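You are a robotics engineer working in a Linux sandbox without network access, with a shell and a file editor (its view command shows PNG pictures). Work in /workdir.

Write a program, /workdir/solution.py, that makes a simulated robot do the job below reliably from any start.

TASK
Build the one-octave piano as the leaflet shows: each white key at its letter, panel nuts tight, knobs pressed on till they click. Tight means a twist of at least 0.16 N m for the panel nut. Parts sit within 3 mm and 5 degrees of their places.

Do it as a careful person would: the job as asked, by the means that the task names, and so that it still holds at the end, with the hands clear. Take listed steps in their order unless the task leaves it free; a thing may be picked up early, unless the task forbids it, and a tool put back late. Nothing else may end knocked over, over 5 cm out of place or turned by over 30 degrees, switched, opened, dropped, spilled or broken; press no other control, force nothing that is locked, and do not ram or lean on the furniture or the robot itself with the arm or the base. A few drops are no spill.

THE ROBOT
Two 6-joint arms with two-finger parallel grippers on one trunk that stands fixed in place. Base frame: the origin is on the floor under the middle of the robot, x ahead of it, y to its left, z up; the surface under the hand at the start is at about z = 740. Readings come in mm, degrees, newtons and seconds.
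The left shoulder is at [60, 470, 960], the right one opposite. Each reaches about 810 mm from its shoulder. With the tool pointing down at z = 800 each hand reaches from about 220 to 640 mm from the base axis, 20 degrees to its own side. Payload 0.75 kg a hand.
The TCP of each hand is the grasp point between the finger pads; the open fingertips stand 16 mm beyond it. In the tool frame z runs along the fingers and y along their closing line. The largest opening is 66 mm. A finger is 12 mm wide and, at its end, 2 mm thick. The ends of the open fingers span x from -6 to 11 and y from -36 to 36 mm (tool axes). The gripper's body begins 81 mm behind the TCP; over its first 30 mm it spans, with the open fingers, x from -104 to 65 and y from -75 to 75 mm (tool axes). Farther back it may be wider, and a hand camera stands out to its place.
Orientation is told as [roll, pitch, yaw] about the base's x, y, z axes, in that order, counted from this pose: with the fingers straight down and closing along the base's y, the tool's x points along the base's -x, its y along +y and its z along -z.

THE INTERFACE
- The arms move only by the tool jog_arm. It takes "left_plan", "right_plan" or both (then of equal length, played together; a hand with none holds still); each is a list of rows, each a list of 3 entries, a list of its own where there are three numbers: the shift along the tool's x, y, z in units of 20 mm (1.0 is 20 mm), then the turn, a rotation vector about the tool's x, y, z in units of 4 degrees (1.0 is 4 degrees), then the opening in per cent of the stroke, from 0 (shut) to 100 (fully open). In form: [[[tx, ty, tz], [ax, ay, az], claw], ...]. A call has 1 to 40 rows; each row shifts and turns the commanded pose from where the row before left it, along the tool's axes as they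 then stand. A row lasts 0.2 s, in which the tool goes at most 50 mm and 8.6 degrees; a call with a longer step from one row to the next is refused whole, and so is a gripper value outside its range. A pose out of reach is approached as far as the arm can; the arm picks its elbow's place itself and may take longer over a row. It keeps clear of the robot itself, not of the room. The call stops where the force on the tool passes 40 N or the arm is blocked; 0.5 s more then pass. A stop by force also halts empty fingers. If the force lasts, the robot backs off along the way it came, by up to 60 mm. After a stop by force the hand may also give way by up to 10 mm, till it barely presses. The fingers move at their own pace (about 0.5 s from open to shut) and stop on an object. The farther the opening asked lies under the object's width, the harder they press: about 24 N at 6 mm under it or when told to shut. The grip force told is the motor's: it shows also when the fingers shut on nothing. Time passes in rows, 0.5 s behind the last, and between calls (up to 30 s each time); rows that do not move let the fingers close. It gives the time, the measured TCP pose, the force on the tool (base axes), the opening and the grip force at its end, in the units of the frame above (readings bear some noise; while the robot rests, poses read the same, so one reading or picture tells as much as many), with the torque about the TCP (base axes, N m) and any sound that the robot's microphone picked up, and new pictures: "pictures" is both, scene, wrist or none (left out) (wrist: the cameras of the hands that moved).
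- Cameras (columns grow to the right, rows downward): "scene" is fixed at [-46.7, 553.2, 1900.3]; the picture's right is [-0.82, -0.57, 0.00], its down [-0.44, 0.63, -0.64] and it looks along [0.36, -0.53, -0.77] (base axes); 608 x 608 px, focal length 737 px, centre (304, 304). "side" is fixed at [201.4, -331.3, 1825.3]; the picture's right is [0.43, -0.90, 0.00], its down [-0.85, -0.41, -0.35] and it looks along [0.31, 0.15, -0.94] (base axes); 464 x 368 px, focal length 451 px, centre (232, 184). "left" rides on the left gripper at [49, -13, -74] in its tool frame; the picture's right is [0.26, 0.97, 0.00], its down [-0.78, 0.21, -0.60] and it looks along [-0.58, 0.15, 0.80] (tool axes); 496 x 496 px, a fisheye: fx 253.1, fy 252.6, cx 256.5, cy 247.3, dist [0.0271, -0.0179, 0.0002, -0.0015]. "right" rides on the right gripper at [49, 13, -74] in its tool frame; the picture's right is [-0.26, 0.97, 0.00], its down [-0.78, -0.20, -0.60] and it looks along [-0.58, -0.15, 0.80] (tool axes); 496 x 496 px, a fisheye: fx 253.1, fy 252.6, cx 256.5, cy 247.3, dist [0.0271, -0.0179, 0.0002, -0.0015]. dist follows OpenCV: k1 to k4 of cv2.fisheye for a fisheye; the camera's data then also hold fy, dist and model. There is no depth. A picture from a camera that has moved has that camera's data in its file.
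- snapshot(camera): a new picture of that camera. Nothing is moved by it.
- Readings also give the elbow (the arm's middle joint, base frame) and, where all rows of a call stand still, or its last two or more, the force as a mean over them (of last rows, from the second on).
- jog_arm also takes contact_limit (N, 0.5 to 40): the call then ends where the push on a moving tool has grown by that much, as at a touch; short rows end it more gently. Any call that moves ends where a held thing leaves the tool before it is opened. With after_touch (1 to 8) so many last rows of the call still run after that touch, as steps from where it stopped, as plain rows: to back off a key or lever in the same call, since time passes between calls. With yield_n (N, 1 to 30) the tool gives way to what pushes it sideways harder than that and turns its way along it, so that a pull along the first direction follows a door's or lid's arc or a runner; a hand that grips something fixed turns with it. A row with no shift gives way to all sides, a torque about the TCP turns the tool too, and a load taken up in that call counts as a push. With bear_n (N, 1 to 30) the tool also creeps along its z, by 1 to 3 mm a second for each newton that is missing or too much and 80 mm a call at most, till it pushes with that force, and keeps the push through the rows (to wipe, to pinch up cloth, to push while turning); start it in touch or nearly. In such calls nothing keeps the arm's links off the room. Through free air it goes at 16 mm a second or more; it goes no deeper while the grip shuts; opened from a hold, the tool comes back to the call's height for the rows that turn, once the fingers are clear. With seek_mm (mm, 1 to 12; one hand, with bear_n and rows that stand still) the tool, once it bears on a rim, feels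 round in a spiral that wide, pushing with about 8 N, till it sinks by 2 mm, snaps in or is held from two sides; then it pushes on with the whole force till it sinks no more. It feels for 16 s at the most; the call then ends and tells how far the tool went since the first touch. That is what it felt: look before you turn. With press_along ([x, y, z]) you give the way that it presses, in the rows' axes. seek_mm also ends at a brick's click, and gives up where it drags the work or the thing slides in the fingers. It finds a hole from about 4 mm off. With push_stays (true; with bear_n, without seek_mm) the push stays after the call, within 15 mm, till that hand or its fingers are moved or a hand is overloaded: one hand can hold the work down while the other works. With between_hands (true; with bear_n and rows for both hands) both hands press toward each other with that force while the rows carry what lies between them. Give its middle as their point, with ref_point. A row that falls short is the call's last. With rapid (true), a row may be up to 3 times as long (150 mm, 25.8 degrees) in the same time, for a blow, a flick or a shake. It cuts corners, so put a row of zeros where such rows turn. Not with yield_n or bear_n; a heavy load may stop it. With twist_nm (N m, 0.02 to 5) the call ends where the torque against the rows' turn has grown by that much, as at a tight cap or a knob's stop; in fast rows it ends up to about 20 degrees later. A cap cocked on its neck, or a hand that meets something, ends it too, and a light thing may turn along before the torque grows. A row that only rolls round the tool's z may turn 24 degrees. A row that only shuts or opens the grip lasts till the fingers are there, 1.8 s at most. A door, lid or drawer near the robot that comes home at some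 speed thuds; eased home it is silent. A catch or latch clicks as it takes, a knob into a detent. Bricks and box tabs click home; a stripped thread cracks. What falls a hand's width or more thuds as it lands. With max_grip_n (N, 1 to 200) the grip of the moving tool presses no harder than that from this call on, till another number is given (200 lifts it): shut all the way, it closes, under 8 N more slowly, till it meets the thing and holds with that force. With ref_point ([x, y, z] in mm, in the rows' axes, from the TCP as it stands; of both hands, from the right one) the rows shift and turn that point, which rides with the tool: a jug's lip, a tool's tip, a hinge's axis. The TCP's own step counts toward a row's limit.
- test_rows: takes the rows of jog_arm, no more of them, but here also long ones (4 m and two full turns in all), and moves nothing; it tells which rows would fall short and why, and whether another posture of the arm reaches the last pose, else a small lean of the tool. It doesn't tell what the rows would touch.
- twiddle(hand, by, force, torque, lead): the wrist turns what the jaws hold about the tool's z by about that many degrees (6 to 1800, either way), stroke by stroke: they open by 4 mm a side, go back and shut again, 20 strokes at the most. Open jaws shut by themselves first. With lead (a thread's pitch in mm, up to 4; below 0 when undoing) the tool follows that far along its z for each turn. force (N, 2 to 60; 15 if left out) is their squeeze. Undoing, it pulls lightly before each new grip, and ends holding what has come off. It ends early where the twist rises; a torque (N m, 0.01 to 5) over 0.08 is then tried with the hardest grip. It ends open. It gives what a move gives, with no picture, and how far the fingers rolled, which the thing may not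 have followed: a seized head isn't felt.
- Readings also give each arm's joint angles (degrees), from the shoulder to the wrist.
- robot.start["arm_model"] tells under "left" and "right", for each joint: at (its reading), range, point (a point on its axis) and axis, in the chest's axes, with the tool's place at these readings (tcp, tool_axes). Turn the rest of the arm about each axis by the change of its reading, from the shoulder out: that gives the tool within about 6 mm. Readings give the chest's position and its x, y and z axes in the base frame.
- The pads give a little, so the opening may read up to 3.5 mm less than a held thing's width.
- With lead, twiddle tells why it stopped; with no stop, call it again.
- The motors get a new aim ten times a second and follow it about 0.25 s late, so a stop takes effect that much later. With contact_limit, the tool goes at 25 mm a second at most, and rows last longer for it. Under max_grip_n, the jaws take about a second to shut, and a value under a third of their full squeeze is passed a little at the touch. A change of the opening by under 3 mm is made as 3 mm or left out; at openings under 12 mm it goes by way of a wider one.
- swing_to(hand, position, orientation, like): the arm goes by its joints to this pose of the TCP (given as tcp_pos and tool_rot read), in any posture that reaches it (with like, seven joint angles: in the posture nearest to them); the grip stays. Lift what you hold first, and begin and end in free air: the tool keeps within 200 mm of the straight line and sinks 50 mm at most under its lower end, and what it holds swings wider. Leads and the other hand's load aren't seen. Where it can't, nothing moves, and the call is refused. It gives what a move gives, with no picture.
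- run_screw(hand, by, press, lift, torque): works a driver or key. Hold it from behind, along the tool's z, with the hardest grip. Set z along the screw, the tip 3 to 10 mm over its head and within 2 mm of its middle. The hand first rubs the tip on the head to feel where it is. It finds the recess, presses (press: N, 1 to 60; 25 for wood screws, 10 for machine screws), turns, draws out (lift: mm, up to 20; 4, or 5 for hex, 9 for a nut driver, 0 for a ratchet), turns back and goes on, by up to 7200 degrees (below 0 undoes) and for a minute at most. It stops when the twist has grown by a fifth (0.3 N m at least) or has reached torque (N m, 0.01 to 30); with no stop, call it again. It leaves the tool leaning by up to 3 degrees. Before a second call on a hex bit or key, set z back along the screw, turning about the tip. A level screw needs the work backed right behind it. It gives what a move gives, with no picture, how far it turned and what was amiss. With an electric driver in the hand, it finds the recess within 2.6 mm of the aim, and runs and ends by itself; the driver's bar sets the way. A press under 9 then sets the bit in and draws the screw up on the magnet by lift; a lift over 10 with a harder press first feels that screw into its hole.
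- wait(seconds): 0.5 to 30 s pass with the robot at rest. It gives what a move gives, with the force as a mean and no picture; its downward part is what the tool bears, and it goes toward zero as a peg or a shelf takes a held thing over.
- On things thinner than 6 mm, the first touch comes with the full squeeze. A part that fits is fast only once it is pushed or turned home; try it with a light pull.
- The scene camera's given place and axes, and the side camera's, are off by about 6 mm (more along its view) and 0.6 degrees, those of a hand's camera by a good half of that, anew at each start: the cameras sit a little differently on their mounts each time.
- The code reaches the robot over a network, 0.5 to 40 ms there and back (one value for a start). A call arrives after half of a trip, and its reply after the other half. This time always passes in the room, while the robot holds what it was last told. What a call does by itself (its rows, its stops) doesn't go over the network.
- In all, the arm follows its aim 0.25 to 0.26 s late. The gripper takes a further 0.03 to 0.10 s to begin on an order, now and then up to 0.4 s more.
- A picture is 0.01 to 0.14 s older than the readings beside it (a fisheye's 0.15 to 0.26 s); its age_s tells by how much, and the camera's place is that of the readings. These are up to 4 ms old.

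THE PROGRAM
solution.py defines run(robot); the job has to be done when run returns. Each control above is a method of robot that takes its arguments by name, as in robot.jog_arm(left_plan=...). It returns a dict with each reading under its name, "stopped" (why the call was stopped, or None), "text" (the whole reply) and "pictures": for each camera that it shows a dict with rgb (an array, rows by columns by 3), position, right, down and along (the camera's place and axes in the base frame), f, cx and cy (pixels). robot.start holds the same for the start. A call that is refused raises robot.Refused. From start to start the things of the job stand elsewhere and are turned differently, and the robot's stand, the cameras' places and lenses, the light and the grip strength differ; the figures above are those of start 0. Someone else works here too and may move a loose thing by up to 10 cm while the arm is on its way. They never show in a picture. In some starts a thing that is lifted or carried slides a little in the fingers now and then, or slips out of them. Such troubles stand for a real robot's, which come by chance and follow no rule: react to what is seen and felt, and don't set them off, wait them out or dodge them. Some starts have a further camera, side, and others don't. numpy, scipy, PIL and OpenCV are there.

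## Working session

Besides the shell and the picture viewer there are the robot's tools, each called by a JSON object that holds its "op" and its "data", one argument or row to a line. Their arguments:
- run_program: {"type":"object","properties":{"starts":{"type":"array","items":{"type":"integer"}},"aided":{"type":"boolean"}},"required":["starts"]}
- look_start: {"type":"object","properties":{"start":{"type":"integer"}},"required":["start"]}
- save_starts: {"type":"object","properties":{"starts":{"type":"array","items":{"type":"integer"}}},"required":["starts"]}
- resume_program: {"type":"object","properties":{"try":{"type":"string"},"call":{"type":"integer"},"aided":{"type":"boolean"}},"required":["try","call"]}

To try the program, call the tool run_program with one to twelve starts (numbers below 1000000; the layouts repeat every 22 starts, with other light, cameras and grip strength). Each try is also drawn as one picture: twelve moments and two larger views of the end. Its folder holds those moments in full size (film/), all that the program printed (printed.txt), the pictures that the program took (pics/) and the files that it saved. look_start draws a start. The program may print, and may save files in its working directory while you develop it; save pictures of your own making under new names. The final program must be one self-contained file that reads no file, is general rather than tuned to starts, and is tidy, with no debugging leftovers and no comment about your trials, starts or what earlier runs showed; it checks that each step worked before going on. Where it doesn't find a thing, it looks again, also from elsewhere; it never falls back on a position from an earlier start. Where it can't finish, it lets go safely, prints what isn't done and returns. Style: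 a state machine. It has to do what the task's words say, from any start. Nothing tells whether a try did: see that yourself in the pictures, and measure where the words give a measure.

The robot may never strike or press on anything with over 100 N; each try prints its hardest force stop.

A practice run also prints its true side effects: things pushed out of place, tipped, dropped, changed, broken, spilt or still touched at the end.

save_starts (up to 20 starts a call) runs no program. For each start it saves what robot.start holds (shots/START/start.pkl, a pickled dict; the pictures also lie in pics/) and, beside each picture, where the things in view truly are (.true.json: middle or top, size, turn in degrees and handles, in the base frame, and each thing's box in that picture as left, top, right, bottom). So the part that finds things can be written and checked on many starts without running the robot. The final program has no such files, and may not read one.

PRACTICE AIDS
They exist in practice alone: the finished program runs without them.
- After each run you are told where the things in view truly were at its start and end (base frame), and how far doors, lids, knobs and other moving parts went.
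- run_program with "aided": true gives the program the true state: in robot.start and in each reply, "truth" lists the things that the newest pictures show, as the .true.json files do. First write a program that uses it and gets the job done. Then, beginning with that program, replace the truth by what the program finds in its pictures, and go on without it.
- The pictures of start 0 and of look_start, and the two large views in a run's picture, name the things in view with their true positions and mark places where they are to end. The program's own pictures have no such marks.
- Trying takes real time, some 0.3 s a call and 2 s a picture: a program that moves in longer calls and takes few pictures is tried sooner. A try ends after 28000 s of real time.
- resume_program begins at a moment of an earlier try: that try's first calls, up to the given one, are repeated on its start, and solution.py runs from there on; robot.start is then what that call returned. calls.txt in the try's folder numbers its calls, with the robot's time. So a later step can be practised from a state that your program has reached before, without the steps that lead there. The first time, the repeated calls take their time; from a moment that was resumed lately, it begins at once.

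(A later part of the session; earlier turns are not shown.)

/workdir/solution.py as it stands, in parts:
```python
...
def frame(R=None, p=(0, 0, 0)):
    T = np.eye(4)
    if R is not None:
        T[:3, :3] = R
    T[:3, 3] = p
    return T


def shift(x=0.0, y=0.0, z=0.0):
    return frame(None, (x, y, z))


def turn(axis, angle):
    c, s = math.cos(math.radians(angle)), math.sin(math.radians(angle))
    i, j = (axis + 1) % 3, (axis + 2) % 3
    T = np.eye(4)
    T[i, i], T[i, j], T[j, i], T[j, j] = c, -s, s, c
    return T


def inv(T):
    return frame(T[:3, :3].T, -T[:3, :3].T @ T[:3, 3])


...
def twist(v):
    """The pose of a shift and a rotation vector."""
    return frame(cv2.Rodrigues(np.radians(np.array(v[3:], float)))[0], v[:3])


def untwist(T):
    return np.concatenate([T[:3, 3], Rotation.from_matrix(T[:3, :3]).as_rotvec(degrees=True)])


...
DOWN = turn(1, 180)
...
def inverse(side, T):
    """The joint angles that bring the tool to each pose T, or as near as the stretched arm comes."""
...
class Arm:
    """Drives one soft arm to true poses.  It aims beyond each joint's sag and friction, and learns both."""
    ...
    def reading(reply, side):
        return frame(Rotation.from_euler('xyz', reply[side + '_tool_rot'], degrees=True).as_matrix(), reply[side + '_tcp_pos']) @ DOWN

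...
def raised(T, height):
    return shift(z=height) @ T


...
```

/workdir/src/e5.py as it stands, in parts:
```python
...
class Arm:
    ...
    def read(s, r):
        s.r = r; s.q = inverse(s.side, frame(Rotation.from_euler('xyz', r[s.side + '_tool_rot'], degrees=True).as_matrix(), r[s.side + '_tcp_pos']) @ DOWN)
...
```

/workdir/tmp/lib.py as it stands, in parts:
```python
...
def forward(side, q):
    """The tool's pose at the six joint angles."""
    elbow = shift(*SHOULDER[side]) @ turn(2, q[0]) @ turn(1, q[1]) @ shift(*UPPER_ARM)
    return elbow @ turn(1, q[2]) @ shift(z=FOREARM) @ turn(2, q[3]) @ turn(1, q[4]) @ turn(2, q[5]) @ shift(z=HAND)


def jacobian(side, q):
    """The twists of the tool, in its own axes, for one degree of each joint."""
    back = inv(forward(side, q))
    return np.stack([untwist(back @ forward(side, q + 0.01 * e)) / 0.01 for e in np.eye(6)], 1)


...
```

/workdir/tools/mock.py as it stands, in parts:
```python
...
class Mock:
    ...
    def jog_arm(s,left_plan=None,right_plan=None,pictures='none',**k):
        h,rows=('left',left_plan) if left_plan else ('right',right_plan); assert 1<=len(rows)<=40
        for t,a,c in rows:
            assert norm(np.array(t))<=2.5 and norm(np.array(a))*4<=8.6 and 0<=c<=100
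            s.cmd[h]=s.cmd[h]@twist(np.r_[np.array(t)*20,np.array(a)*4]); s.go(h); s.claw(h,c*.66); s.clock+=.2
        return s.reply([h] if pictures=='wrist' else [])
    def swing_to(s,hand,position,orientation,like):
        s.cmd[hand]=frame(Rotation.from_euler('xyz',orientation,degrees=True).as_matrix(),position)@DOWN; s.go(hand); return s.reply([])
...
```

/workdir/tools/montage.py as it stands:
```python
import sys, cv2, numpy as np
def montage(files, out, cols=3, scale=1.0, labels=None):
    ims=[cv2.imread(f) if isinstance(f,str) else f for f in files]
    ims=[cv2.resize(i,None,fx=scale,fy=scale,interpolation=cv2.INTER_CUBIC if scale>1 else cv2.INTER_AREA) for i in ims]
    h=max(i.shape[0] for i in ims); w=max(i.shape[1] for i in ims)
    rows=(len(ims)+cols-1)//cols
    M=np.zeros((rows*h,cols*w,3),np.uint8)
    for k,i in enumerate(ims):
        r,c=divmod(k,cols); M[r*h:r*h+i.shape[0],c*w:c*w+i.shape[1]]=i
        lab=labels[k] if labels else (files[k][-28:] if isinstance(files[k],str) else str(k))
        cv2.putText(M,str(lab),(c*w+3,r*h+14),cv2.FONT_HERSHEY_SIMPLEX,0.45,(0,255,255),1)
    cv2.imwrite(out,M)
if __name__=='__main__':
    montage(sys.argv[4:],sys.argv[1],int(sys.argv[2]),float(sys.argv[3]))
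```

View /workdir/tmp/v.png

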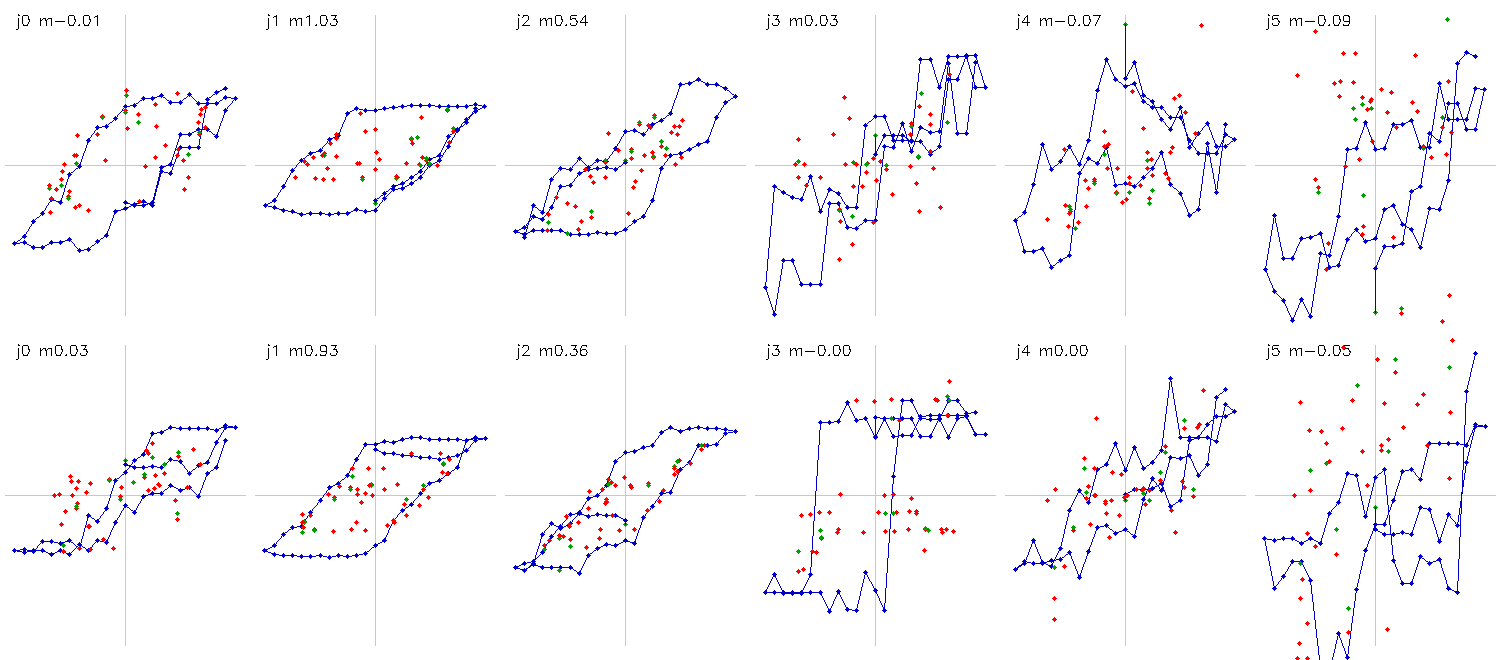

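```bash
cd /workdir; cat > tools/q5.py <<'E'
exec(open('/workdir/tools/dl.py').read())
im=np.full((4*250,1500,3),255,np.uint8); row=0
for run in sys.argv[1:]:
  L=pickle.load(open(run+'/log.pkl','rb'))
  homes=[i for i,l in enumerate(L) if l[0]=='home']+[len(L)]
  for h,(a,b) in enumerate(zip(homes,homes[1:])):
    S=L[a:b]; q0=S[0][2]; J=jacobian('right',q0); R=forward('right',q0)[:3,:3]
    Jb=np.vstack([R@J[:3]*180/np.pi/1000,R@J[3:]])
    tau=np.array([-Jb.T@np.r_[l[4],l[5]] for l in S]); lag=np.array([l[2]-l[3] for l in S])
    for j in range(6):
        A=np.c_[lag[:,j],np.ones(len(S))]; c=np.linalg.lstsq(A,tau[:,j],rcond=None)[0]
        print(h,j,'slope %.2f Nm/deg, zero at %.2f, resid %.3f Nm, tau sd %.3f lag sd %.2f'%(c[0],-c[1]/c[0],(tau[:,j]-A@c).std(),tau[:,j].std(),lag[:,j].std()))
        ox=125+250*j; oy=125+250*row
        for x,y in zip(lag[:,j]-lag[:,j].mean(),tau[:,j]-tau[:,j].mean()):
            cv2.circle(im,(int(ox+x/lag[:,j].std()*45),int(oy-y/tau[:,j].std()*45)),2,(200,0,0),-1)
    row+=1
cv2.imwrite('tmp/v.png',im)
E
python tools/q5.py runs/015_start4 runs/016_start4
```

```text
0 0 slope 0.07 Nm/deg, zero at 0.64, resid 0.248 Nm, tau sd 0.248 lag sd 0.16
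0 1 slope 0.33 Nm/deg, zero at -0.50, resid 0.498 Nm, tau sd 0.561 lag sd 0.78
0 2 slope 2.24 Nm/deg, zero at -0.44, resid 0.580 Nm, tau sd 1.159 lag sd 0.45
0 3 slope -0.03 Nm/deg, zero at -0.05, resid 0.083 Nm, tau sd 0.083 lag sd 0.14
0 4 slope -1.94 Nm/deg, zero at 0.02, resid 0.668 Nm, tau sd 0.824 lag sd 0.25
0 5 slope 0.05 Nm/deg, zero at -0.14, resid 0.026 Nm, tau sd 0.027 lag sd 0.20
1 0 slope 0.49 Nm/deg, zero at -0.03, resid 0.209 Nm, tau sd 0.217 lag sd 0.12
1 1 slope 0.40 Nm/deg, zero at -0.32, resid 0.363 Nm, tau sd 0.438 lag sd 0.61
1 2 slope 2.52 Nm/deg, zero at -0.37, resid 0.479 Nm, tau sd 1.078 lag sd 0.38
1 3 slope -0.01 Nm/deg, zero at 1.02, resid 0.089 Nm, tau sd 0.089 lag sd 0.20
1 4 slope -0.95 Nm/deg, zero at 0.11, resid 0.641 Nm, tau sd 0.666 lag sd 0.19
1 5 slope 0.03 Nm/deg, zero at -0.23, resid 0.024 Nm, tau sd 0.024 lag sd 0.19
0 0 slope -0.00 Nm/deg, zero at -9.08, resid 0.261 Nm, tau sd 0.261 lag sd 0.17
0 1 slope 0.45 Nm/deg, zero at -0.69, resid 0.501 Nm, tau sd 0.609 lag sd 0.76
0 2 slope 2.25 Nm/deg, zero at -0.51, resid 0.592 Nm, tau sd 1.142 lag sd 0.43
0 3 slope 0.07 Nm/deg, zero at -0.07, resid 0.088 Nm, tau sd 0.088 lag sd 0.13
0 4 slope -1.45 Nm/deg, zero at 0.07, resid 0.754 Nm, tau sd 0.833 lag sd 0.24
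0 5 slope 0.06 Nm/deg, zero at -0.01, resid 0.026 Nm, tau sd 0.028 lag sd 0.19
1 0 slope 0.31 Nm/deg, zero at 0.03, resid 0.201 Nm, tau sd 0.205 lag sd 0.13
1 1 slope 0.30 Nm/deg, zero at -0.08, resid 0.322 Nm, tau sd 0.370 lag sd 0.62
1 2 slope 2.51 Nm/deg, zero at -0.37, resid 0.447 Nm, tau sd 1.053 lag sd 0.38
1 3 slope 0.05 Nm/deg, zero at -0.13, resid 0.081 Nm, tau sd 0.082 lag sd 0.18
1 4 slope -1.52 Nm/deg, zero at 0.06, resid 0.601 Nm, tau sd 0.649 lag sd 0.16
1 5 slope 0.02 Nm/deg, zero at -0.25, resid 0.030 Nm, tau sd 0.031 lag sd 0.22
```

View /workdir/tmp/v.png

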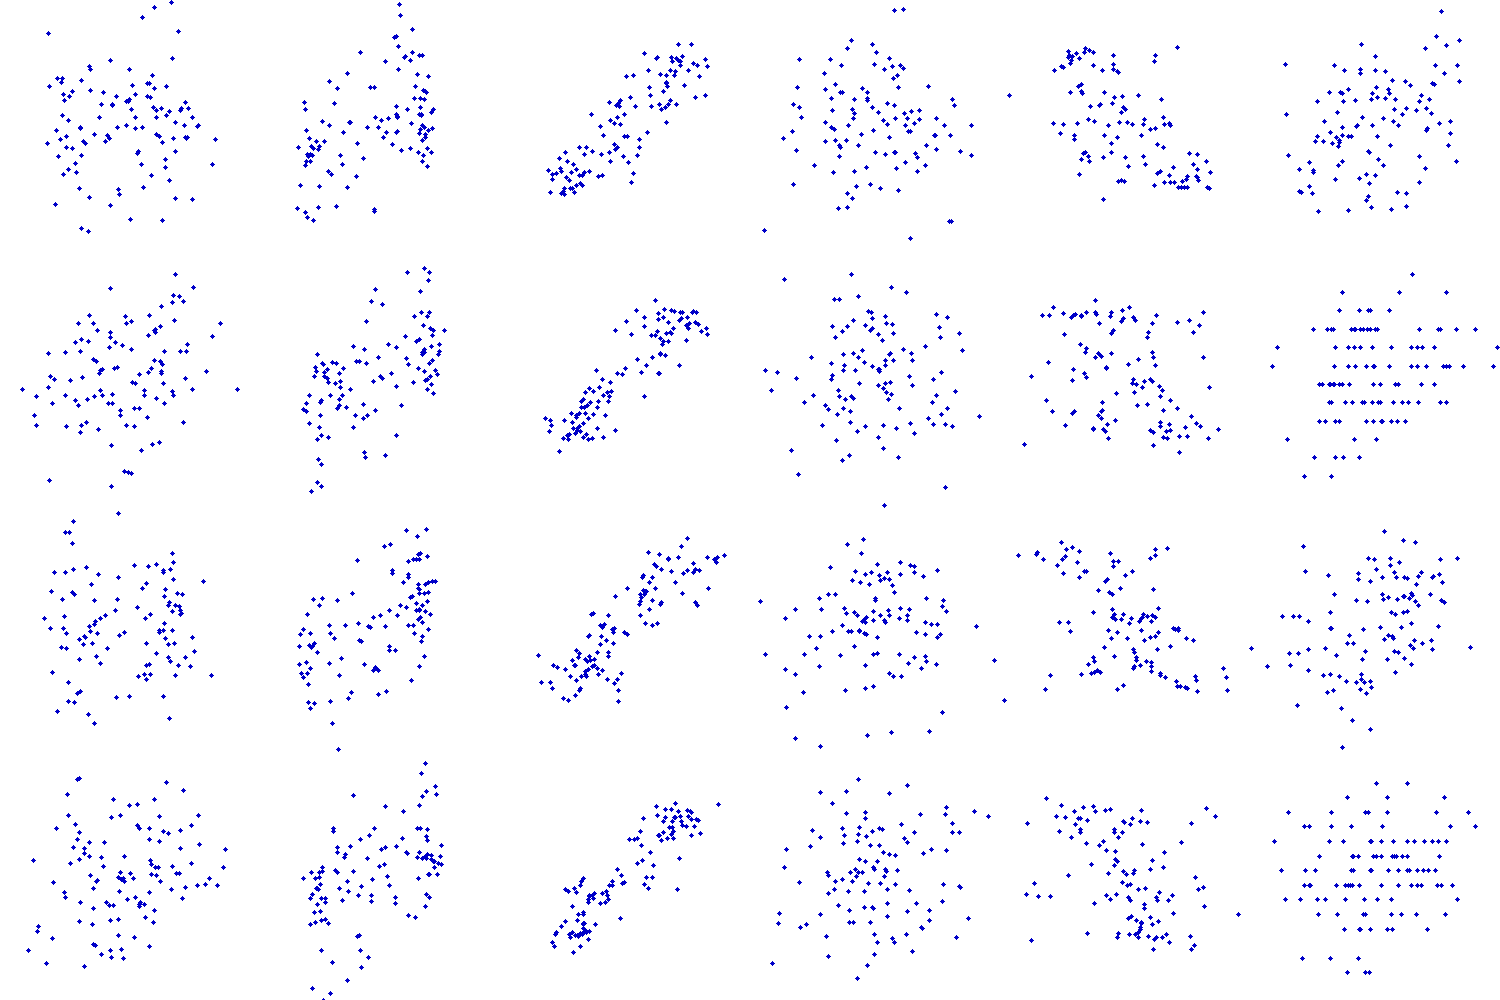

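```bash
cd /workdir; cat > src/e10.py <<'E'

import pickle
def euler_of(T): return Rotation.from_matrix((T @ DOWN)[:3, :3]).as_euler('xyz', degrees=True)
def on_grid(T): return frame(Rotation.from_euler('xyz', euler_of(T).round(2), degrees=True).as_matrix(), T[:3, 3].round(1)) @ DOWN
def run(robot):
    side = 'right'; log = []; rng = np.random.default_rng(1); np.set_printoptions(suppress=True, precision=2, linewidth=200)
    class A: pass
    A.r = robot.start; A.sag = np.array([0, -1.0, -.45, 0, 0, 0.]); A.fr = np.array([.15, .7, .45, .1, .1, .1])
    def q(): return inverse(side, Arm.reading(A.r, side))
    def swing(T):
        T = on_grid(T); A.r = robot.swing_to(hand=side, position=T[:3, 3].tolist(), orientation=euler_of(T).tolist(), like=list(A.r['right_joint angles'])); A.aim = T
    def send(aims):
        rows = []
        for T in aims:
            d = untwist(inv(A.aim) @ T); d = np.r_[d[:3].round(1), d[3:].round(2)]
            if T is getattr(A, 'last', None): d *= 0
            A.last = T
            rows.append([(d[:3] / 20).tolist(), (d[3:] / 4).tolist(), 100]); A.aim = on_grid(A.aim @ twist(d))
        A.r = robot.jog_arm(right_plan=rows, pictures='none')
    def step(T0, T1, n, learn=True):
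        q0, q1 = inverse(side, T0), inverse(side, T1); way = np.clip((q1 - q0) / .04, -1, 1)
        aims = [forward(side, q0 + (q1 - q0) * (k + 1) / n + A.sag + way * A.fr) for k in range(n)]
        send(aims + aims[-1:])
        e = untwist(inv(Arm.reading(A.r, side)) @ T1)
        if learn: A.sag += np.linalg.solve(jacobian(side, q1), e * (.8, .8, .8, .3, .3, .3))
        return -e, q1 - q0
    try:
        for home in (shift(480, -150, 810) @ DOWN, shift(400, -250, 810) @ twist([0, 0, 0, 0, -10, 0]) @ DOWN):
            w = inverse(side, home)[0]; Rw = turn(2, w)
            swing(raised(home, 30))
            for tilt, n in ((0, 2), (.4, 2), (.7, 2), (.7, 4), (0, 2)):
                E = []
                for rep in range(5):
                    base = shift(*rng.normal(size=3) * 2) @ home
                    def pose(h):
                        v = Rw[:3, :3] @ np.array([.85, 1, 0]) * tilt * (10 - h) / 5
                        return shift(*base[:3, 3] + (0, 0, h)) @ twist(np.r_[0, 0, 0, v]) @ frame(base[:3, :3])
                    step(Arm.reading(A.r, side), pose(36), 3, False); row = []
                    for h in (30, 25, 20, 15, 10, 5):
                        e, dq = step(pose(h + 5), pose(h), n); row.append(np.r_[Rw[:3, :3].T @ home[:3, :3] @ e[:3], Rw[:3, :3].T @ home[:3, :3] @ e[3:]])
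                    E.append(row)
                E = np.array(E); print('tilt', tilt, 'n', n, 'dq', dq, 'sag', A.sag)
                print('   first', np.sqrt((E[:, 0] ** 2).mean(0)), 'later', np.sqrt((E[:, 2:] ** 2).mean((0, 1))), 'max', np.abs(E[:, 2:, :3]).max((0, 1)))
                log.append(E)
    finally:
        pickle.dump(log, open('log.pkl', 'wb'))
E
{ cat lib/*.py; cat src/e10.py; } > solution.py
```

```text
(no output)
```

{"op": "run_program", "data": {
  "starts": [4,2],
  "aided": true
}}

```text
start 4: the program ran to its end; ended at 429 s after 352 calls; force stops 0; side effects: none; picture: runs/017_start4/film.png
truly, at the start (base frame, mm): piano case middle [574.0, -155.0, 773.0], turned -95.0 degrees; contact board middle [422.0, -157.0, 745.0], turned -93.0 degrees; white piano key middle [548.0, -359.0, 752.0], turned -86.0 degrees; white piano key middle [391.0, 23.0, 752.0], turned -95.0 degrees; white piano key middle [538.0, 139.0, 752.0], turned -91.0 degrees; white piano key middle [546.0, -316.0, 752.0], turned -91.0 degrees; white piano key middle [398.0, -377.0, 752.0], turned -70.0 degrees; white piano key middle [565.0, 222.0, 752.0], turned 47.0 degrees; white piano key middle [352.0, -290.0, 752.0], turned -93.0 degrees; wide piano key middle [630.0, 38.0, 752.0], turned -79.0 degrees; black piano key middle [548.0, 96.0, 752.0], turned -99.0 degrees; black piano key middle [365.0, 86.0, 752.0], turned 84.0 degrees; black piano key middle [574.0, -448.0, 752.0], turned 43.0 degrees; black piano key middle [395.0, 167.0, 752.0], turned -118.0 degrees; black piano key middle [530.0, -545.0, 752.0], turned 172.0 degrees; top panel middle [316.0, -128.0, 758.0], turned -94.0 degrees
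truly, at the end (base frame, mm): piano case middle [574.0, -155.0, 773.0], turned -95.0 degrees; contact board middle [422.0, -157.0, 745.0], turned -93.0 degrees; white piano key middle [548.0, -359.0, 752.0], turned -86.0 degrees; white piano key middle [391.0, 23.0, 752.0], turned -95.0 degrees; white piano key middle [538.0, 139.0, 752.0], turned -91.0 degrees; white piano key middle [546.0, -316.0, 752.0], turned -91.0 degrees; white piano key middle [398.0, -377.0, 752.0], turned -70.0 degrees; white piano key middle [565.0, 222.0, 752.0], turned 47.0 degrees; white piano key middle [352.0, -290.0, 752.0], turned -93.0 degrees; wide piano key middle [630.0, 38.0, 752.0], turned -79.0 degrees; black piano key middle [548.0, 96.0, 752.0], turned -99.0 degrees; black piano key middle [365.0, 86.0, 752.0], turned 84.0 degrees; black piano key middle [574.0, -448.0, 752.0], turned 43.0 degrees; black piano key middle [395.0, 167.0, 752.0], turned -118.0 degrees; black piano key middle [530.0, -545.0, 752.0], turned 172.0 degrees; top panel middle [316.0, -128.0, 758.0], turned -94.0 degrees
tilt 0 n 2 dq [ 0.    0.44  0.21 -0.   -0.64  0.  ] sag [ 0.17 -1.1  -0.47 -0.17  0.17  0.11]
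   first [1.14 1.24 1.81 0.07 0.18 0.1 ] later [0.99 0.46 1.14 0.07 0.3  0.13] max [2.7  0.74 2.52]
tilt 0.4 n 2 dq [-0.13  0.72 -0.33  0.37  0.02 -0.27] sag [-0.23 -1.5   0.42  0.02 -0.24 -0.05]
   first [1.43 0.6  1.5  0.14 0.13 0.23] later [1.34 0.49 1.65 0.11 0.32 0.13] max [3.05 0.99 3.53]
tilt 0.7 n 2 dq [-0.22  0.94 -0.75  0.64  0.51 -0.47] sag [-0.34 -1.69  0.7   0.08 -0.43 -0.13]
   first [1.2  0.57 0.61 0.08 0.17 0.08] later [0.53 0.62 0.4  0.15 0.15 0.12] max [1.3  1.25 1.02]
tilt 0.7 n 4 dq [-0.22  0.94 -0.75  0.64  0.52 -0.47] sag [-0.47 -1.75  0.99  0.03 -0.52  0.04]
   first [0.6  0.51 0.66 0.15 0.12 0.07] later [0.73 0.62 0.83 0.13 0.18 0.11] max [1.66 1.04 2.12]
tilt 0 n 2 dq [ 0.    0.43  0.21 -0.   -0.64  0.  ] sag [-0.42 -2.29  1.71 -0.05 -1.09 -0.09]
   first [0.72 1.11 2.44 0.16 0.24 0.17] later [1.13 0.52 1.32 0.12 0.35 0.16] max [2.41 0.83 2.26]
tilt 0 n 2 dq [ 0.    0.66  0.18 -0.17 -0.82  0.22] sag [-0.14 -1.25 -0.13 -0.32 -0.02  0.38]
   first [4.3  1.62 0.68 0.11 0.27 0.16] later [1.26 0.76 0.79 0.16 0.28 0.22] max [3.95 1.85 2.43]
tilt 0.4 n 2 dq [-0.18  0.81 -0.16  0.52 -0.3  -0.5 ] sag [-0.17 -1.03 -0.2  -0.07  0.06 -0.02]
   first [1.64 0.9  1.01 0.08 0.18 0.18] later [0.82 0.6  0.71 0.14 0.15 0.14] max [2.49 1.26 1.43]
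tilt 0.7 n 2 dq [-0.31  0.93 -0.42  1.02  0.11 -1.03] sag [-0.47 -1.13 -0.32  0.22  0.18 -0.4 ]
   first [0.39 0.7  0.79 0.09 0.06 0.15] later [0.41 0.39 0.45 0.11 0.09 0.15] max [0.87 0.81 0.93]
tilt 0.7 n 4 dq [-0.31  0.92 -0.43  1.03  0.1  -1.05] sag [-0.62 -1.54 -0.22  0.36  0.49 -0.53]
   first [0.75 0.27 0.49 0.18 0.16 0.1 ] later [0.7  0.63 0.56 0.14 0.08 0.12] max [2.41 1.42 1.4 ]
tilt 0 n 2 dq [ 0.    0.66  0.17 -0.17 -0.82  0.22] sag [-0.45 -1.67 -0.31  0.35  0.36 -0.38]
   first [0.66 0.76 0.89 0.11 0.23 0.06] later [0.43 0.74 0.44 0.16 0.15 0.2 ] max [1.08 2.27 0.8 ]

start 2: the program ran to its end; ended at 429 s after 352 calls; force stops 0; side effects: none; picture: runs/017_start2/film.png
truly, at the start (base frame, mm): piano case middle [572.0, -159.0, 773.0], turned -87.0 degrees; contact board middle [395.0, -126.0, 745.0], turned -93.0 degrees; white piano key middle [565.0, -371.0, 752.0], turned -87.0 degrees; white piano key middle [369.0, 26.0, 752.0], turned -95.0 degrees; white piano key middle [533.0, 146.0, 752.0], turned -79.0 degrees; white piano key middle [551.0, -320.0, 752.0], turned -97.0 degrees; white piano key middle [392.0, -362.0, 752.0], turned -88.0 degrees; white piano key middle [743.0, 247.0, 752.0], turned -30.0 degrees; white piano key middle [351.0, -293.0, 752.0], turned -102.0 degrees; wide piano key middle [514.0, 16.0, 752.0], turned -115.0 degrees; black piano key middle [674.0, 77.0, 752.0], turned -65.0 degrees; black piano key middle [381.0, 73.0, 752.0], turned -84.0 degrees; black piano key middle [589.0, -412.0, 752.0], turned -84.0 degrees; black piano key middle [409.0, 185.0, 752.0], turned -162.0 degrees; black piano key middle [674.0, -550.0, 752.0], turned -43.0 degrees; top panel middle [303.0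, -132.0, 758.0], turned -92.0 degrees
truly, at the end (base frame, mm): piano case middle [572.0, -159.0, 773.0], turned -87.0 degrees; contact board middle [395.0, -126.0, 745.0], turned -93.0 degrees; white piano key middle [565.0, -371.0, 752.0], turned -87.0 degrees; white piano key middle [369.0, 26.0, 752.0], turned -95.0 degrees; white piano key middle [533.0, 146.0, 752.0], turned -79.0 degrees; white piano key middle [551.0, -320.0, 752.0], turned -97.0 degrees; white piano key middle [392.0, -362.0, 752.0], turned -88.0 degrees; white piano key middle [743.0, 247.0, 752.0], turned -30.0 degrees; white piano key middle [351.0, -293.0, 752.0], turned -102.0 degrees; wide piano key middle [514.0, 16.0, 752.0], turned -115.0 degrees; black piano key middle [674.0, 77.0, 752.0], turned -65.0 degrees; black piano key middle [381.0, 73.0, 752.0], turned -84.0 degrees; black piano key middle [589.0, -412.0, 752.0], turned -84.0 degrees; black piano key middle [409.0, 185.0, 752.0], turned -162.0 degrees; black piano key middle [674.0, -550.0, 752.0], turned -43.0 degrees; top panel middle [303.0, -132.0, 758.0], turned -92.0 degrees
tilt 0 n 2 dq [ 0.    0.44  0.21 -0.   -0.64  0.  ] sag [ 0.02 -1.63  0.25 -0.06 -0.68 -0.01]
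   first [1.38 0.81 1.84 0.11 0.24 0.19] later [1.21 0.67 1.15 0.11 0.33 0.14] max [2.87 1.   2.23]
tilt 0.4 n 2 dq [-0.13  0.72 -0.33  0.37  0.02 -0.27] sag [-0.21 -1.63  0.79  0.12 -0.47 -0.05]
   first [1.77 0.55 1.17 0.15 0.38 0.11] later [1.08 0.37 1.35 0.13 0.27 0.15] max [2.54 0.71 2.95]
tilt 0.7 n 2 dq [-0.22  0.94 -0.75  0.64  0.51 -0.47] sag [-0.29 -1.69  0.84  0.06 -0.49  0.02]
   first [0.94 0.59 0.64 0.09 0.11 0.14] later [0.44 0.44 0.67 0.12 0.09 0.12] max [0.76 0.97 1.55]
tilt 0.7 n 4 dq [-0.22  0.94 -0.75  0.64  0.52 -0.47] sag [-0.39 -1.69  1.01  0.01 -0.54  0.15]
   first [0.94 0.49 1.01 0.15 0.13 0.11] later [0.63 0.49 0.79 0.16 0.13 0.13] max [1.48 0.97 1.57]
tilt 0 n 2 dq [ 0.    0.43  0.21 -0.   -0.64  0.  ] sag [-0.35 -2.32  1.87  0.21 -1.36 -0.08]
   first [0.84 0.38 1.36 0.09 0.24 0.09] later [0.91 0.39 1.08 0.09 0.3  0.08] max [2.09 0.98 2.48]
tilt 0 n 2 dq [ 0.    0.66  0.18 -0.17 -0.82  0.22] sag [-0.26 -0.98 -0.66 -0.07  0.14 -0.3 ]
   first [3.69 1.51 0.51 0.18 0.2  0.24] later [0.93 0.81 0.8  0.19 0.19 0.22] max [3.2  1.76 3.13]
tilt 0.4 n 2 dq [-0.18  0.81 -0.16  0.52 -0.3  -0.5 ] sag [-0.31 -1.04 -0.02  0.1  -0.08 -0.18]
   first [1.11 1.28 0.84 0.21 0.19 0.12] later [0.68 0.58 0.52 0.15 0.13 0.14] max [1.41 1.48 1.24]
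tilt 0.7 n 2 dq [-0.31  0.93 -0.42  1.02  0.11 -1.03] sag [-0.34 -1.05 -0.17 -0.04  0.2  -0.08]
   first [1.15 0.42 0.43 0.13 0.1  0.11] later [0.64 0.55 0.5  0.13 0.11 0.15] max [1.21 0.94 0.88]
tilt 0.7 n 4 dq [-0.31  0.92 -0.43  1.03  0.1  -1.05] sag [-0.54 -1.65  0.1   0.14  0.29 -0.21]
   first [0.28 0.64 0.57 0.21 0.14 0.15] later [0.59 0.49 0.66 0.12 0.11 0.14] max [1.23 1.08 1.76]
tilt 0 n 2 dq [ 0.    0.66  0.17 -0.17 -0.82  0.22] sag [-0.48 -1.67 -0.29  0.34  0.35 -0.51]
   first [1.56 0.97 0.63 0.2  0.28 0.21] later [0.98 0.41 0.63 0.15 0.2  0.16] max [3.11 0.86 1.89]
```

```bash
cd /workdir; python - <<'E'
import pickle,numpy as np
np.set_printoptions(suppress=True,linewidth=200,precision=2)
Es=[]
for s in (2,4):
    L=pickle.load(open(f'runs/017_start{s}/log.pkl','rb'))
    for i in (2,3,7,8):
        E=L[i]; Es.append(E); print(s,i,'mean',E[:,1:].mean((0,1)),'sd',E[:,1:].std((0,1)))
E=np.concatenate(Es); E=E[:,1:]
print('by step',E.mean(0)); print(E.std(0))
E=E-E.mean(0)
print('ac1',(E[:,1:]*E[:,:-1]).mean((0,1))/(E**2).mean((0,1)))
print(np.corrcoef(E.reshape(-1,6).T))
print(Es[0][:,:,:3].transpose(2,0,1))
E
```

```text
2 2 mean [ 0.1  -0.04 -0.01 -0.    0.   -0.  ] sd [0.44 0.55 0.66 0.13 0.09 0.13]
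2 3 mean [ 0.13  0.03 -0.02  0.03 -0.    0.01] sd [0.61 0.55 0.88 0.15 0.12 0.13]
2 7 mean [ 0.    0.02 -0.01 -0.   -0.01  0.02] sd [0.64 0.52 0.48 0.12 0.11 0.14]
2 8 mean [ 0.07  0.11 -0.12  0.03  0.04  0.  ] sd [0.54 0.53 0.6  0.12 0.1  0.13]
4 2 mean [ 0.16  0.09  0.08 -0.   -0.02  0.01] sd [0.49 0.64 0.5  0.15 0.14 0.13]
4 3 mean [ 0.15  0.05  0.09 -0.   -0.04  0.03] sd [0.71 0.59 0.77 0.13 0.17 0.11]
4 7 mean [-0.03  0.13  0.07 -0.01 -0.    0.  ] sd [0.47 0.37 0.44 0.11 0.09 0.14]
4 8 mean [-0.06  0.04 -0.05 -0.01  0.02  0.02] sd [0.66 0.64 0.6  0.13 0.11 0.12]
by step [[ 0.07 -0.02 -0.06  0.03 -0.02 -0.01]
 [-0.15  0.07 -0.    0.02  0.03 -0.01]
 [ 0.05  0.19  0.01 -0.04 -0.   -0.01]
 [ 0.25  0.01 -0.07  0.02 -0.    0.03]
 [ 0.11  0.03  0.15  0.   -0.01  0.06]]
[[0.56 0.64 0.68 0.12 0.12 0.13]
 [0.67 0.55 0.62 0.13 0.12 0.14]
 [0.45 0.54 0.53 0.14 0.11 0.14]
 [0.52 0.54 0.66 0.14 0.13 0.12]
 [0.61 0.48 0.66 0.12 0.12 0.1 ]]
ac1 [-0.32 -0.33 -0.36  0.06  0.   -0.26]
[[ 1.    0.03  0.32  0.01 -0.23 -0.1 ]
 [ 0.03  1.    0.09  0.04  0.13  0.07]
 [ 0.32  0.09  1.   -0.18 -0.4  -0.  ]
 [ 0.01  0.04 -0.18  1.    0.12 -0.05]
 [-0.23  0.13 -0.4   0.12  1.    0.06]
 [-0.1   0.07 -0.   -0.05  0.06  1.  ]]
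[[[-0.18  0.48 -0.4   0.46  0.05  0.16]
  [-1.26  0.71 -0.2   0.44  0.33 -0.57]
  [-1.16  0.45  0.01  0.76 -0.24 -0.47]
  [ 0.92  0.29 -0.52  0.36  0.54 -0.76]
  [-0.81  0.56 -0.37  0.69 -0.03 -0.13]]

 [[ 0.42 -0.21 -0.42  0.31 -0.38  0.29]
  [ 0.72 -0.79  0.41  0.05 -0.75  0.57]
  [-0.13  0.4  -0.01 -0.21 -0.2  -0.02]
  [ 1.   -1.02  0.97 -0.33  0.41  0.14]
  [-0.02  1.32 -0.73 -0.66 -0.12  0.08]]

 [[-0.92  0.83 -1.14  0.45 -1.14  0.75]
  [-0.73  0.63 -0.71  0.17  0.67  0.56]
  [ 0.41 -0.24 -0.24  0.25 -0.33 -0.54]
  [ 0.56 -0.78  0.6   0.16  0.86 -1.55]
  [ 0.44  0.02 -0.01  0.28  0.5  -0.21]]]
```

```bash
cd /workdir; timeout 200 python tools/k6.py 2>&1 | grep -v "^[0-9]* [0-9]* \(off\|grav\|back\|g+b\)" | cut -c1-200 | head -40
```

```text
read-goal rms: first24 [1.08 0.65 0.87 0.13 0.15 0.15] nohold [1.05 0.89 1.45 0.11 0.12 0.17]
true-read std [0.23 0.22 0.16 0.07 0.07 0.09]
read-goal rms: first24 [0.84 0.97 0.85 0.1  0.17 0.16] nohold [1.11 0.69 2.14 0.16 0.23 0.14]
true-read std [0.24 0.3  0.17 0.1  0.08 0.06]
[ 0.07  0.48 -0.54 -1.21 -0.03  1.71] [-0.05  0.33 -0.26 -1.18 -0.51  1.66] [ 0.01 -0.04  0.01  0.02  0.02  0.  ]
[ 0.07  0.14 -0.28  0.62  0.73 -0.28] [ 0.11 -0.1  -0.14  0.6   0.8  -0.43] [-0.02  0.03 -0.02 -0.01 -0.08 -0.09]
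[-0.08  0.15  0.04  0.36 -0.21 -0.32] [-0.12  0.1   0.37  0.35 -0.37 -0.42] [-0.01 -0.04  0.03  0.03 -0.01 -0.07]
[ 0.08  0.48 -1.11 -0.67  0.23  0.13] [-0.    0.52 -1.25 -0.65  0.36  0.26] [ 0.01 -0.05  0.12 -0.01 -0.15  0.03]
[-0.19  0.05  0.26  0.53 -0.26 -0.91] [-0.05  0.08  0.32  0.6  -0.23 -1.  ] [ 0.03  0.05 -0.1   0.04  0.17 -0.02]
[-0.16 -0.2   0.22  0.34 -0.17 -0.22] [-0.16 -0.03 -0.02  0.3  -0.11 -0.08] [ 0.03  0.03 -0.02  0.17 -0.   -0.13]
[-0.18 -0.32  1.65  0.76 -1.86 -0.44] [-0.11 -0.35  1.76  0.65 -2.15 -0.04] [-0.01 -0.01 -0.03  0.04  0.11 -0.06]
[ 0.07  0.06 -0.51  0.15  0.7  -0.62] [ 0.09  0.19 -0.64  0.17  0.86 -0.76] [ 0.01  0.03 -0.08 -0.06  0.11  0.01]
[-0.02 -0.1  -0.19 -0.2   0.29  0.32] [ 0.02 -0.21 -0.15 -0.37  0.12  0.52] [ 0.   -0.04  0.13  0.14 -0.3  -0.02]
[ 0.11  0.22 -0.8   0.64  0.88  0.01] [ 0.09  0.06 -0.67  0.98  1.06 -0.3 ] [-0.    0.05 -0.09  0.03  0.03 -0.03]
[-0.19 -0.2   0.23  0.03 -0.13 -0.14] [-0.14 -0.19  0.09 -0.13 -0.15 -0.19] [ 0.01  0.01 -0.04 -0.02  0.11  0.04]
[-0.14 -0.06  0.29  0.12 -0.06 -0.12] [-0.27 -0.04  0.31  0.18 -0.1  -0.17] [ 0.01  0.    0.01 -0.08  0.01  0.27]
[[-0.    0.06 -0.15 -0.08 -0.    0.04]
 [ 0.   -0.02 -0.01  0.    0.03 -0.  ]
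 [-0.01  0.02 -0.1  -0.07  0.    0.03]]
```

```bash
cd /workdir; python - <<'E'
exec(open('/workdir/tools/dl.py').read())
q=inverse('right',shift(480,-150,810)@DOWN); J=jacobian('right',q)
for S in ([[0,-1,-.45,0,0,0],[ 0.17,-1.1,-0.47,-0.17,0.17,0.11],[-0.23,-1.5,0.42,0.02,-0.24,-0.05],[-0.34,-1.69,0.7,0.08,-0.43,-0.13],[-0.47,-1.75,0.99,0.03,-0.52,0.04],[-0.42,-2.29,1.71,-0.05,-1.09,-0.09]],
 [[0,-1,-.45,0,0,0],[ 0.02,-1.63,0.25,-0.06,-0.68,-0.01],[-0.21,-1.63,0.79,0.12,-0.47,-0.05],[-0.29,-1.69,0.84,0.06,-0.49,0.02],[-0.39,-1.69,1.01,0.01,-0.54,0.15],[-0.35,-2.32,1.87,0.21,-1.36,-0.08]]):
    S=np.array(S); print((S-S[0])@J.T)
E
```

```text
[[ 0.    0.    0.    0.    0.    0.  ]
 [ 0.8   0.68 -1.02  0.15 -0.05 -0.13]
 [ 0.92 -3.29 -0.44  0.06  0.11  0.19]
 [ 0.75 -4.19 -0.85 -0.04  0.07  0.24]
 [ 0.85 -5.97 -0.01  0.08  0.15  0.52]
 [ 1.47 -6.19 -1.54 -0.1  -0.2   0.31]]
[[ 0.    0.    0.    0.    0.    0.  ]
 [-0.08  0.05 -2.45 -0.33 -0.52 -0.05]
 [ 1.97 -3.45  0.13 -0.    0.18  0.21]
 [ 1.45 -4.22 -0.18  0.02  0.12  0.33]
 [ 1.41 -5.55  0.63  0.13  0.19  0.54]
 [ 2.27 -4.94 -1.05 -0.37 -0.17  0.35]]
```

```bash
cd /workdir; cat tools/ba2.py | cut -c1-240; cat tools/s2.py | cut -c1-200; python - <<'E'
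import json
for t in json.load(open('/workdir/shots/0/pics/000_scene.true.json'))['things']: print({k:v for k,v in t.items() if k!='box'})
E
```

```text
exec(open('/workdir/tools/dv.py').read())
from scipy.optimize import least_squares
from scipy.sparse import lil_matrix
M0={}
Ms=[]
S=[pickle.load(open(f'shots/{s}/start.pkl','rb')) for s in range(40)]
for h in ('left','right'):
    A=np.array([inv(H(*pose(d,h)[::-1]))@View(d['pictures'][h]).told for d in S]); m=A.mean(0); u,_,vt=np.linalg.svd(m[:3,:3]); m[:3,:3]=u@vt; M0[h]=m
    print(h,np.round(m,4).tolist(), np.round(to_rv(m[:3,:3]),3).tolist())
obs=[]  # (mount idx, hand, view, gap)
for s,d in enumerate(S):
    for h in ('left','right'): obs.append([len(obs),h,View(d['pictures'][h]),66.0])
for s in (2,4,9):
    L=pickle.load(open(f'runs/005_start{s}/log.pkl','rb')); gap=66; vs=[]
    for tag,r,c in L:
        if 'right_finger_gap' in r: gap=r['right_finger_gap']; z=r['right_tcp_pos']
        elif 'right' in r['pictures'] and abs(z[1]+500)<10 and z[2]>870: obs.append([2*s+1,'right',View(r['pictures']['right']),gap]); print(s,gap,end='; ')
W=np.array([[13,20,-28],[4.8,1.0,16],[4.7,0,16],[-4.7,0,16],[-20,4,-30.]])
def samples(W,side,gap):
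    out=[];T=[]
    for a,b,n in ((0,1,14),(2,3,5),(3,4,14)):
        u=np.linspace(.15,.85,n) if n==5 else np.linspace(.06,.94,n)
        out.append(W[a]+u[:,None]*(W[b]-W[a])); T.append(np.tile(W[b]-W[a],(n,1)))
    return (np.vstack(out)+[0,gap/2,0])*[1,side,1], np.vstack(T)*[1,side,1]
def geo(W,m,h,v,gap):
    Ti=inv(M0[h]@twist(m)); U=[];N=[]
    for side in (-1,1):
        P,T=samples(W,side,gap); uv=v.project(apply(Ti,P)); t=v.project(apply(Ti,P+.01*T))-uv; t/=np.linalg.norm(t,axis=1)[:,None]
        U.append(uv); N.append(t[:,::-1]*[-1,1]*side)
    return np.vstack(U),np.vstack(N)
def measure(v,uv,n,R):
    o=np.arange(-R-3,R+3.1,.25); g=v.colours(uv[:,None]+o[:,None]*n[:,None],0.7).mean(2)
    return o,g,np.gradient(g,axis=1)*4
m=np.zeros((80,6))
def valid(h,gap):
    ok=np.ones((2,33),bool); near=1 if h=='right' else 0
    if gap<45: ok[near,:6]=False
    if gap<30: ok[near,14:]=False; ok[near,:9]=False
    if gap<8: ok[:,14:]=False
    return ok.ravel()
for i,h,v,gap in obs[:80]:
    best=[]
    G=np.sqrt(cv2.GaussianBlur(v.rgb.mean(2),(0,0),1.5)+1)
    for dx in np.arange(-12,12.1,1):
        for dy in np.arange(-12,12.1,1):
            uv,n=geo(W,[dx,dy,0,0,0,0],h,v,gap); f=lambda p:cv2.remap(G,p[None].astype(np.float32),None,cv2.INTER_LINEAR)[0]
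            best.append((np.clip(f(uv+3*n)-f(uv-3*n),-1,2.5).sum(),dx,dy))
    m[i,:2]=max(best)[1:]
for it,R in enumerate((10,6,3,2,2)):
    data=[]
    for i,h,v,gap in obs:
        uv,n=geo(W,m[i],h,v,gap); o,g,d=measure(v,uv,n,R); d=d*(np.abs(o)<=R); k=d.argmax(1); a=np.arange(len(k))
        w=np.clip(d[a,k]/8,0,1)*valid(h,gap)*(np.abs(o[k])<R-.2)
        data.append((uv+o[k][:,None]*n,n,w))
    def unpack(x):
        W2=W.copy(); W2[0,:2]=x[:2]; W2[1,1]=x[2]; W2[1,0]=W2[2,0]=x[3]; W2[1:4,2]=x[4]; W2[3,0]=x[5]; W2[4,:2]=x[6:8]; W2[2:4,1]=x[8]; return W2,x[9:].reshape(-1,6)
    def res(x):
        W2,mm=unpack(x); r=[]
        for (i,h,v,gap),(p,n,w) in zip(obs,data): r.append(((geo(W2,mm[i],h,v,gap)[0]-p)*n).sum(1)*w/.3)
        return np.concatenate(r+[(mm/[4,4,5,.35,.35,.35]).ravel()*.7,[x[8]*(20 if it<3 else 1)]])
    x=np.r_[W[0,:2],W[1,1],W[1,0],W[1,2],W[3,0],W[4,:2],W[2,1],m.ravel()]
    Sp=lil_matrix((len(obs)*66+481,len(x)),dtype=int); Sp[:,:9]=1
    for j,o in enumerate(obs): Sp[66*j:66*j+66,9+6*o[0]:15+6*o[0]]=1
    for j in range(480): Sp[len(obs)*66+j,9+j]=1
    sol=least_squares(res,x,jac_sparsity=Sp,loss='soft_l1',x_scale='jac',max_nfev=40); W,m=unpack(sol.x)
    rr=res(sol.x)[:len(obs)*66].reshape(len(obs),66)*.3
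    print(it,W.tolist() and np.round(W,2).tolist(),'med',np.median(np.abs(rr[rr!=0])))
print('mean',m[0::2].mean(0),m[1::2].mean(0),'std',m.std(0)); print(m[[5,9,19]])
print(np.array([np.median(rr[:80][:,k][rr[:80][:,k]!=0]) for k in range(66)]))
print('bad',[(i,int((np.abs(r)>1).sum()+(r==0).sum())) for i,r in enumerate(rr[:80]) if (np.abs(r)>1).sum()+(r==0).sum()>25])
pickle.dump((W,m,M0),open('tmp/finger.pkl','wb'))
exec(open('/workdir/tools/dl.py').read())
def report(world,s):
    Tr=truth(s); out=[]; c=[c for c in Tr if c['name']=='piano case'][0]; G=np.eye(4)
    for t in world.things:
        if not t.found: out.append(t.part.name+' MISSING'); continue
        p=t.pose; nm={'case':'piano case','board':'contact board','white':'white piano key','black':'black piano key','panel':'top panel'}.get(t.part.kind)
        if t.part.name=='wide key C': nm='wide piano key'
        if nm is None: out.append('%s(%.0f,%.0f)'%(t.part.name,*p[:2,3])); continue
        C=[c for c in Tr if c['name']==nm]; d=[norm(np.array(c['centre'][:2])-p[:2,3]) for c in C]; k=int(np.argmin(d))
        dy=(yaw_of(p)-C[k]['yaw']+180)%360-180
        bad=d[k]>12 or abs(dy)>2.5 or (nm=='white piano key' and len(C)==7 and WHITE_NAMES[k]!=t.part.name)
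        if bad: out.append('%s BAD %.1f %.1f k%d (%.0f,%.0f)'%(t.part.name,d[k],dy,k,*p[:2,3]))
    print(s,'; '.join(out))
def survey(s,run='009',show=False,verbose=False):
    st,log=pickle.load(open(f'runs/{run}_start{s}/log.pkl','rb'))
    world=World({sd:inverse(sd,Arm.reading(st,sd)) for sd in SHOULDER}); ims=[]; t0=time.process_time(); tt=np.zeros(3)
    for side in ('right','left'):
        L=[l for l in log if l[0]==side]; V=[View(l[3]) for l in L]; h=world.hands[side]
        h.mount=calibrate_mount(V,inv(forward(side,L[0][1]))@V[0].told,L[0][2]); ok=False
        for l,v in zip(L,V):
            v.hide_hand(h.mount,l[2]); world.moved(h,l[1]); t=time.process_time()
            ok=world.observe(h,v) if world.case.found else world.find_case(h,v); tt[1]+=time.process_time()-t; t=time.process_time()
            if not ok: print('no fit',side,l[4]); ims.append(draw(v,world.others(h))); continue
            if world.search(h,v): world.observe(h,v)
            tt[2]+=time.process_time()-t
            if verbose: print(side,' '.join('%s %.2f/%d'%(t.part.name.replace(' key','').replace('key ',''),t.agreement,t.edges) for t in world.things if t.edges>5))
            if show: ims.append(draw(v,world.others(h)))
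        if verbose: print(h.errors.ravel())
    print('time',tt); report(world,s)
    if show: montage(ims[int(os.environ.get('FROM',0)):],'tmp/a.png',3,1)
    return world
if __name__=='__main__':
    for s in map(int,sys.argv[1:]): w=survey(s,show=True,verbose=len(sys.argv)==2)
{'name': 'piano case', 'centre': [590.0, -127.0, 773.0], 'size': [236.0, 164.0, 66.0], 'yaw': -92.0, 'tilt': 0, 'foot_top_z': [740.0, 806.0]}
{'name': 'contact board', 'centre': [455.0, -93.0, 745.0], 'size': [188.0, 39.0, 10.0], 'yaw': -88.0, 'tilt': 0, 'foot_top_z': [740.0, 750.0]}
{'name': 'white piano key', 'centre': [570.0, -360.0, 752.0], 'size': [23.0, 128.0, 25.0], 'yaw': -91.0, 'tilt': 0, 'foot_top_z': [740.0, 765.0]}
{'name': 'white piano key', 'centre': [406.0, 41.0, 752.0], 'size': [23.0, 128.0, 25.0], 'yaw': -84.0, 'tilt': 0, 'foot_top_z': [740.0, 765.0]}
{'name': 'white piano key', 'centre': [626.0, 177.0, 752.0], 'size': [23.0, 128.0, 25.0], 'yaw': -120.0, 'tilt': 0, 'foot_top_z': [740.0, 765.0]}
{'name': 'white piano key', 'centre': [608.0, -298.0, 752.0], 'size': [23.0, 128.0, 25.0], 'yaw': -82.0, 'tilt': 0, 'foot_top_z': [740.0, 765.0]}
{'name': 'white piano key', 'centre': [425.0, -395.0, 752.0], 'size': [23.0, 128.0, 25.0], 'yaw': -93.0, 'tilt': 0, 'foot_top_z': [740.0, 765.0]}
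{'name': 'white piano key', 'centre': [630.0, 254.0, 752.0], 'size': [23.0, 128.0, 25.0], 'yaw': -90.0, 'tilt': 0, 'foot_top_z': [740.0, 765.0]}
{'name': 'white piano key', 'centre': [405.0, -296.0, 752.0], 'size': [23.0, 128.0, 25.0], 'yaw': 77.0, 'tilt': 0, 'foot_top_z': [740.0, 765.0]}
{'name': 'wide piano key', 'centre': [585.0, 40.0, 752.0], 'size': [23.0, 128.0, 25.0], 'yaw': -98.0, 'tilt': 0, 'foot_top_z': [740.0, 765.0]}
{'name': 'black piano key', 'centre': [621.0, 91.0, 752.0], 'size': [12.0, 88.0, 25.0], 'yaw': -88.0, 'tilt': 0, 'foot_top_z': [740.0, 765.0]}
{'name': 'black piano key', 'centre': [476.0, 97.0, 752.0], 'size': [12.0, 88.0, 25.0], 'yaw': -98.0, 'tilt': 0, 'foot_top_z': [740.0, 765.0]}
{'name': 'black piano key', 'centre': [707.0, -425.0, 752.0], 'size': [12.0, 88.0, 25.0], 'yaw': -55.0, 'tilt': 0, 'foot_top_z': [740.0, 765.0]}
{'name': 'black piano key', 'centre': [503.0, 217.0, 752.0], 'size': [12.0, 88.0, 25.0], 'yaw': -72.0, 'tilt': 0, 'foot_top_z': [740.0, 765.0]}
{'name': 'black piano key', 'centre': [686.0, -522.0, 752.0], 'size': [12.0, 88.0, 25.0], 'yaw': -10.0, 'tilt': 0, 'foot_top_z': [740.0, 765.0]}
{'name': 'top panel', 'centre': [366.0, -126.0, 758.0], 'size': [236.0, 58.0, 8.0], 'yaw': -95.0, 'tilt': 0, 'foot_top_z': [754.0, 762.0]}
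```

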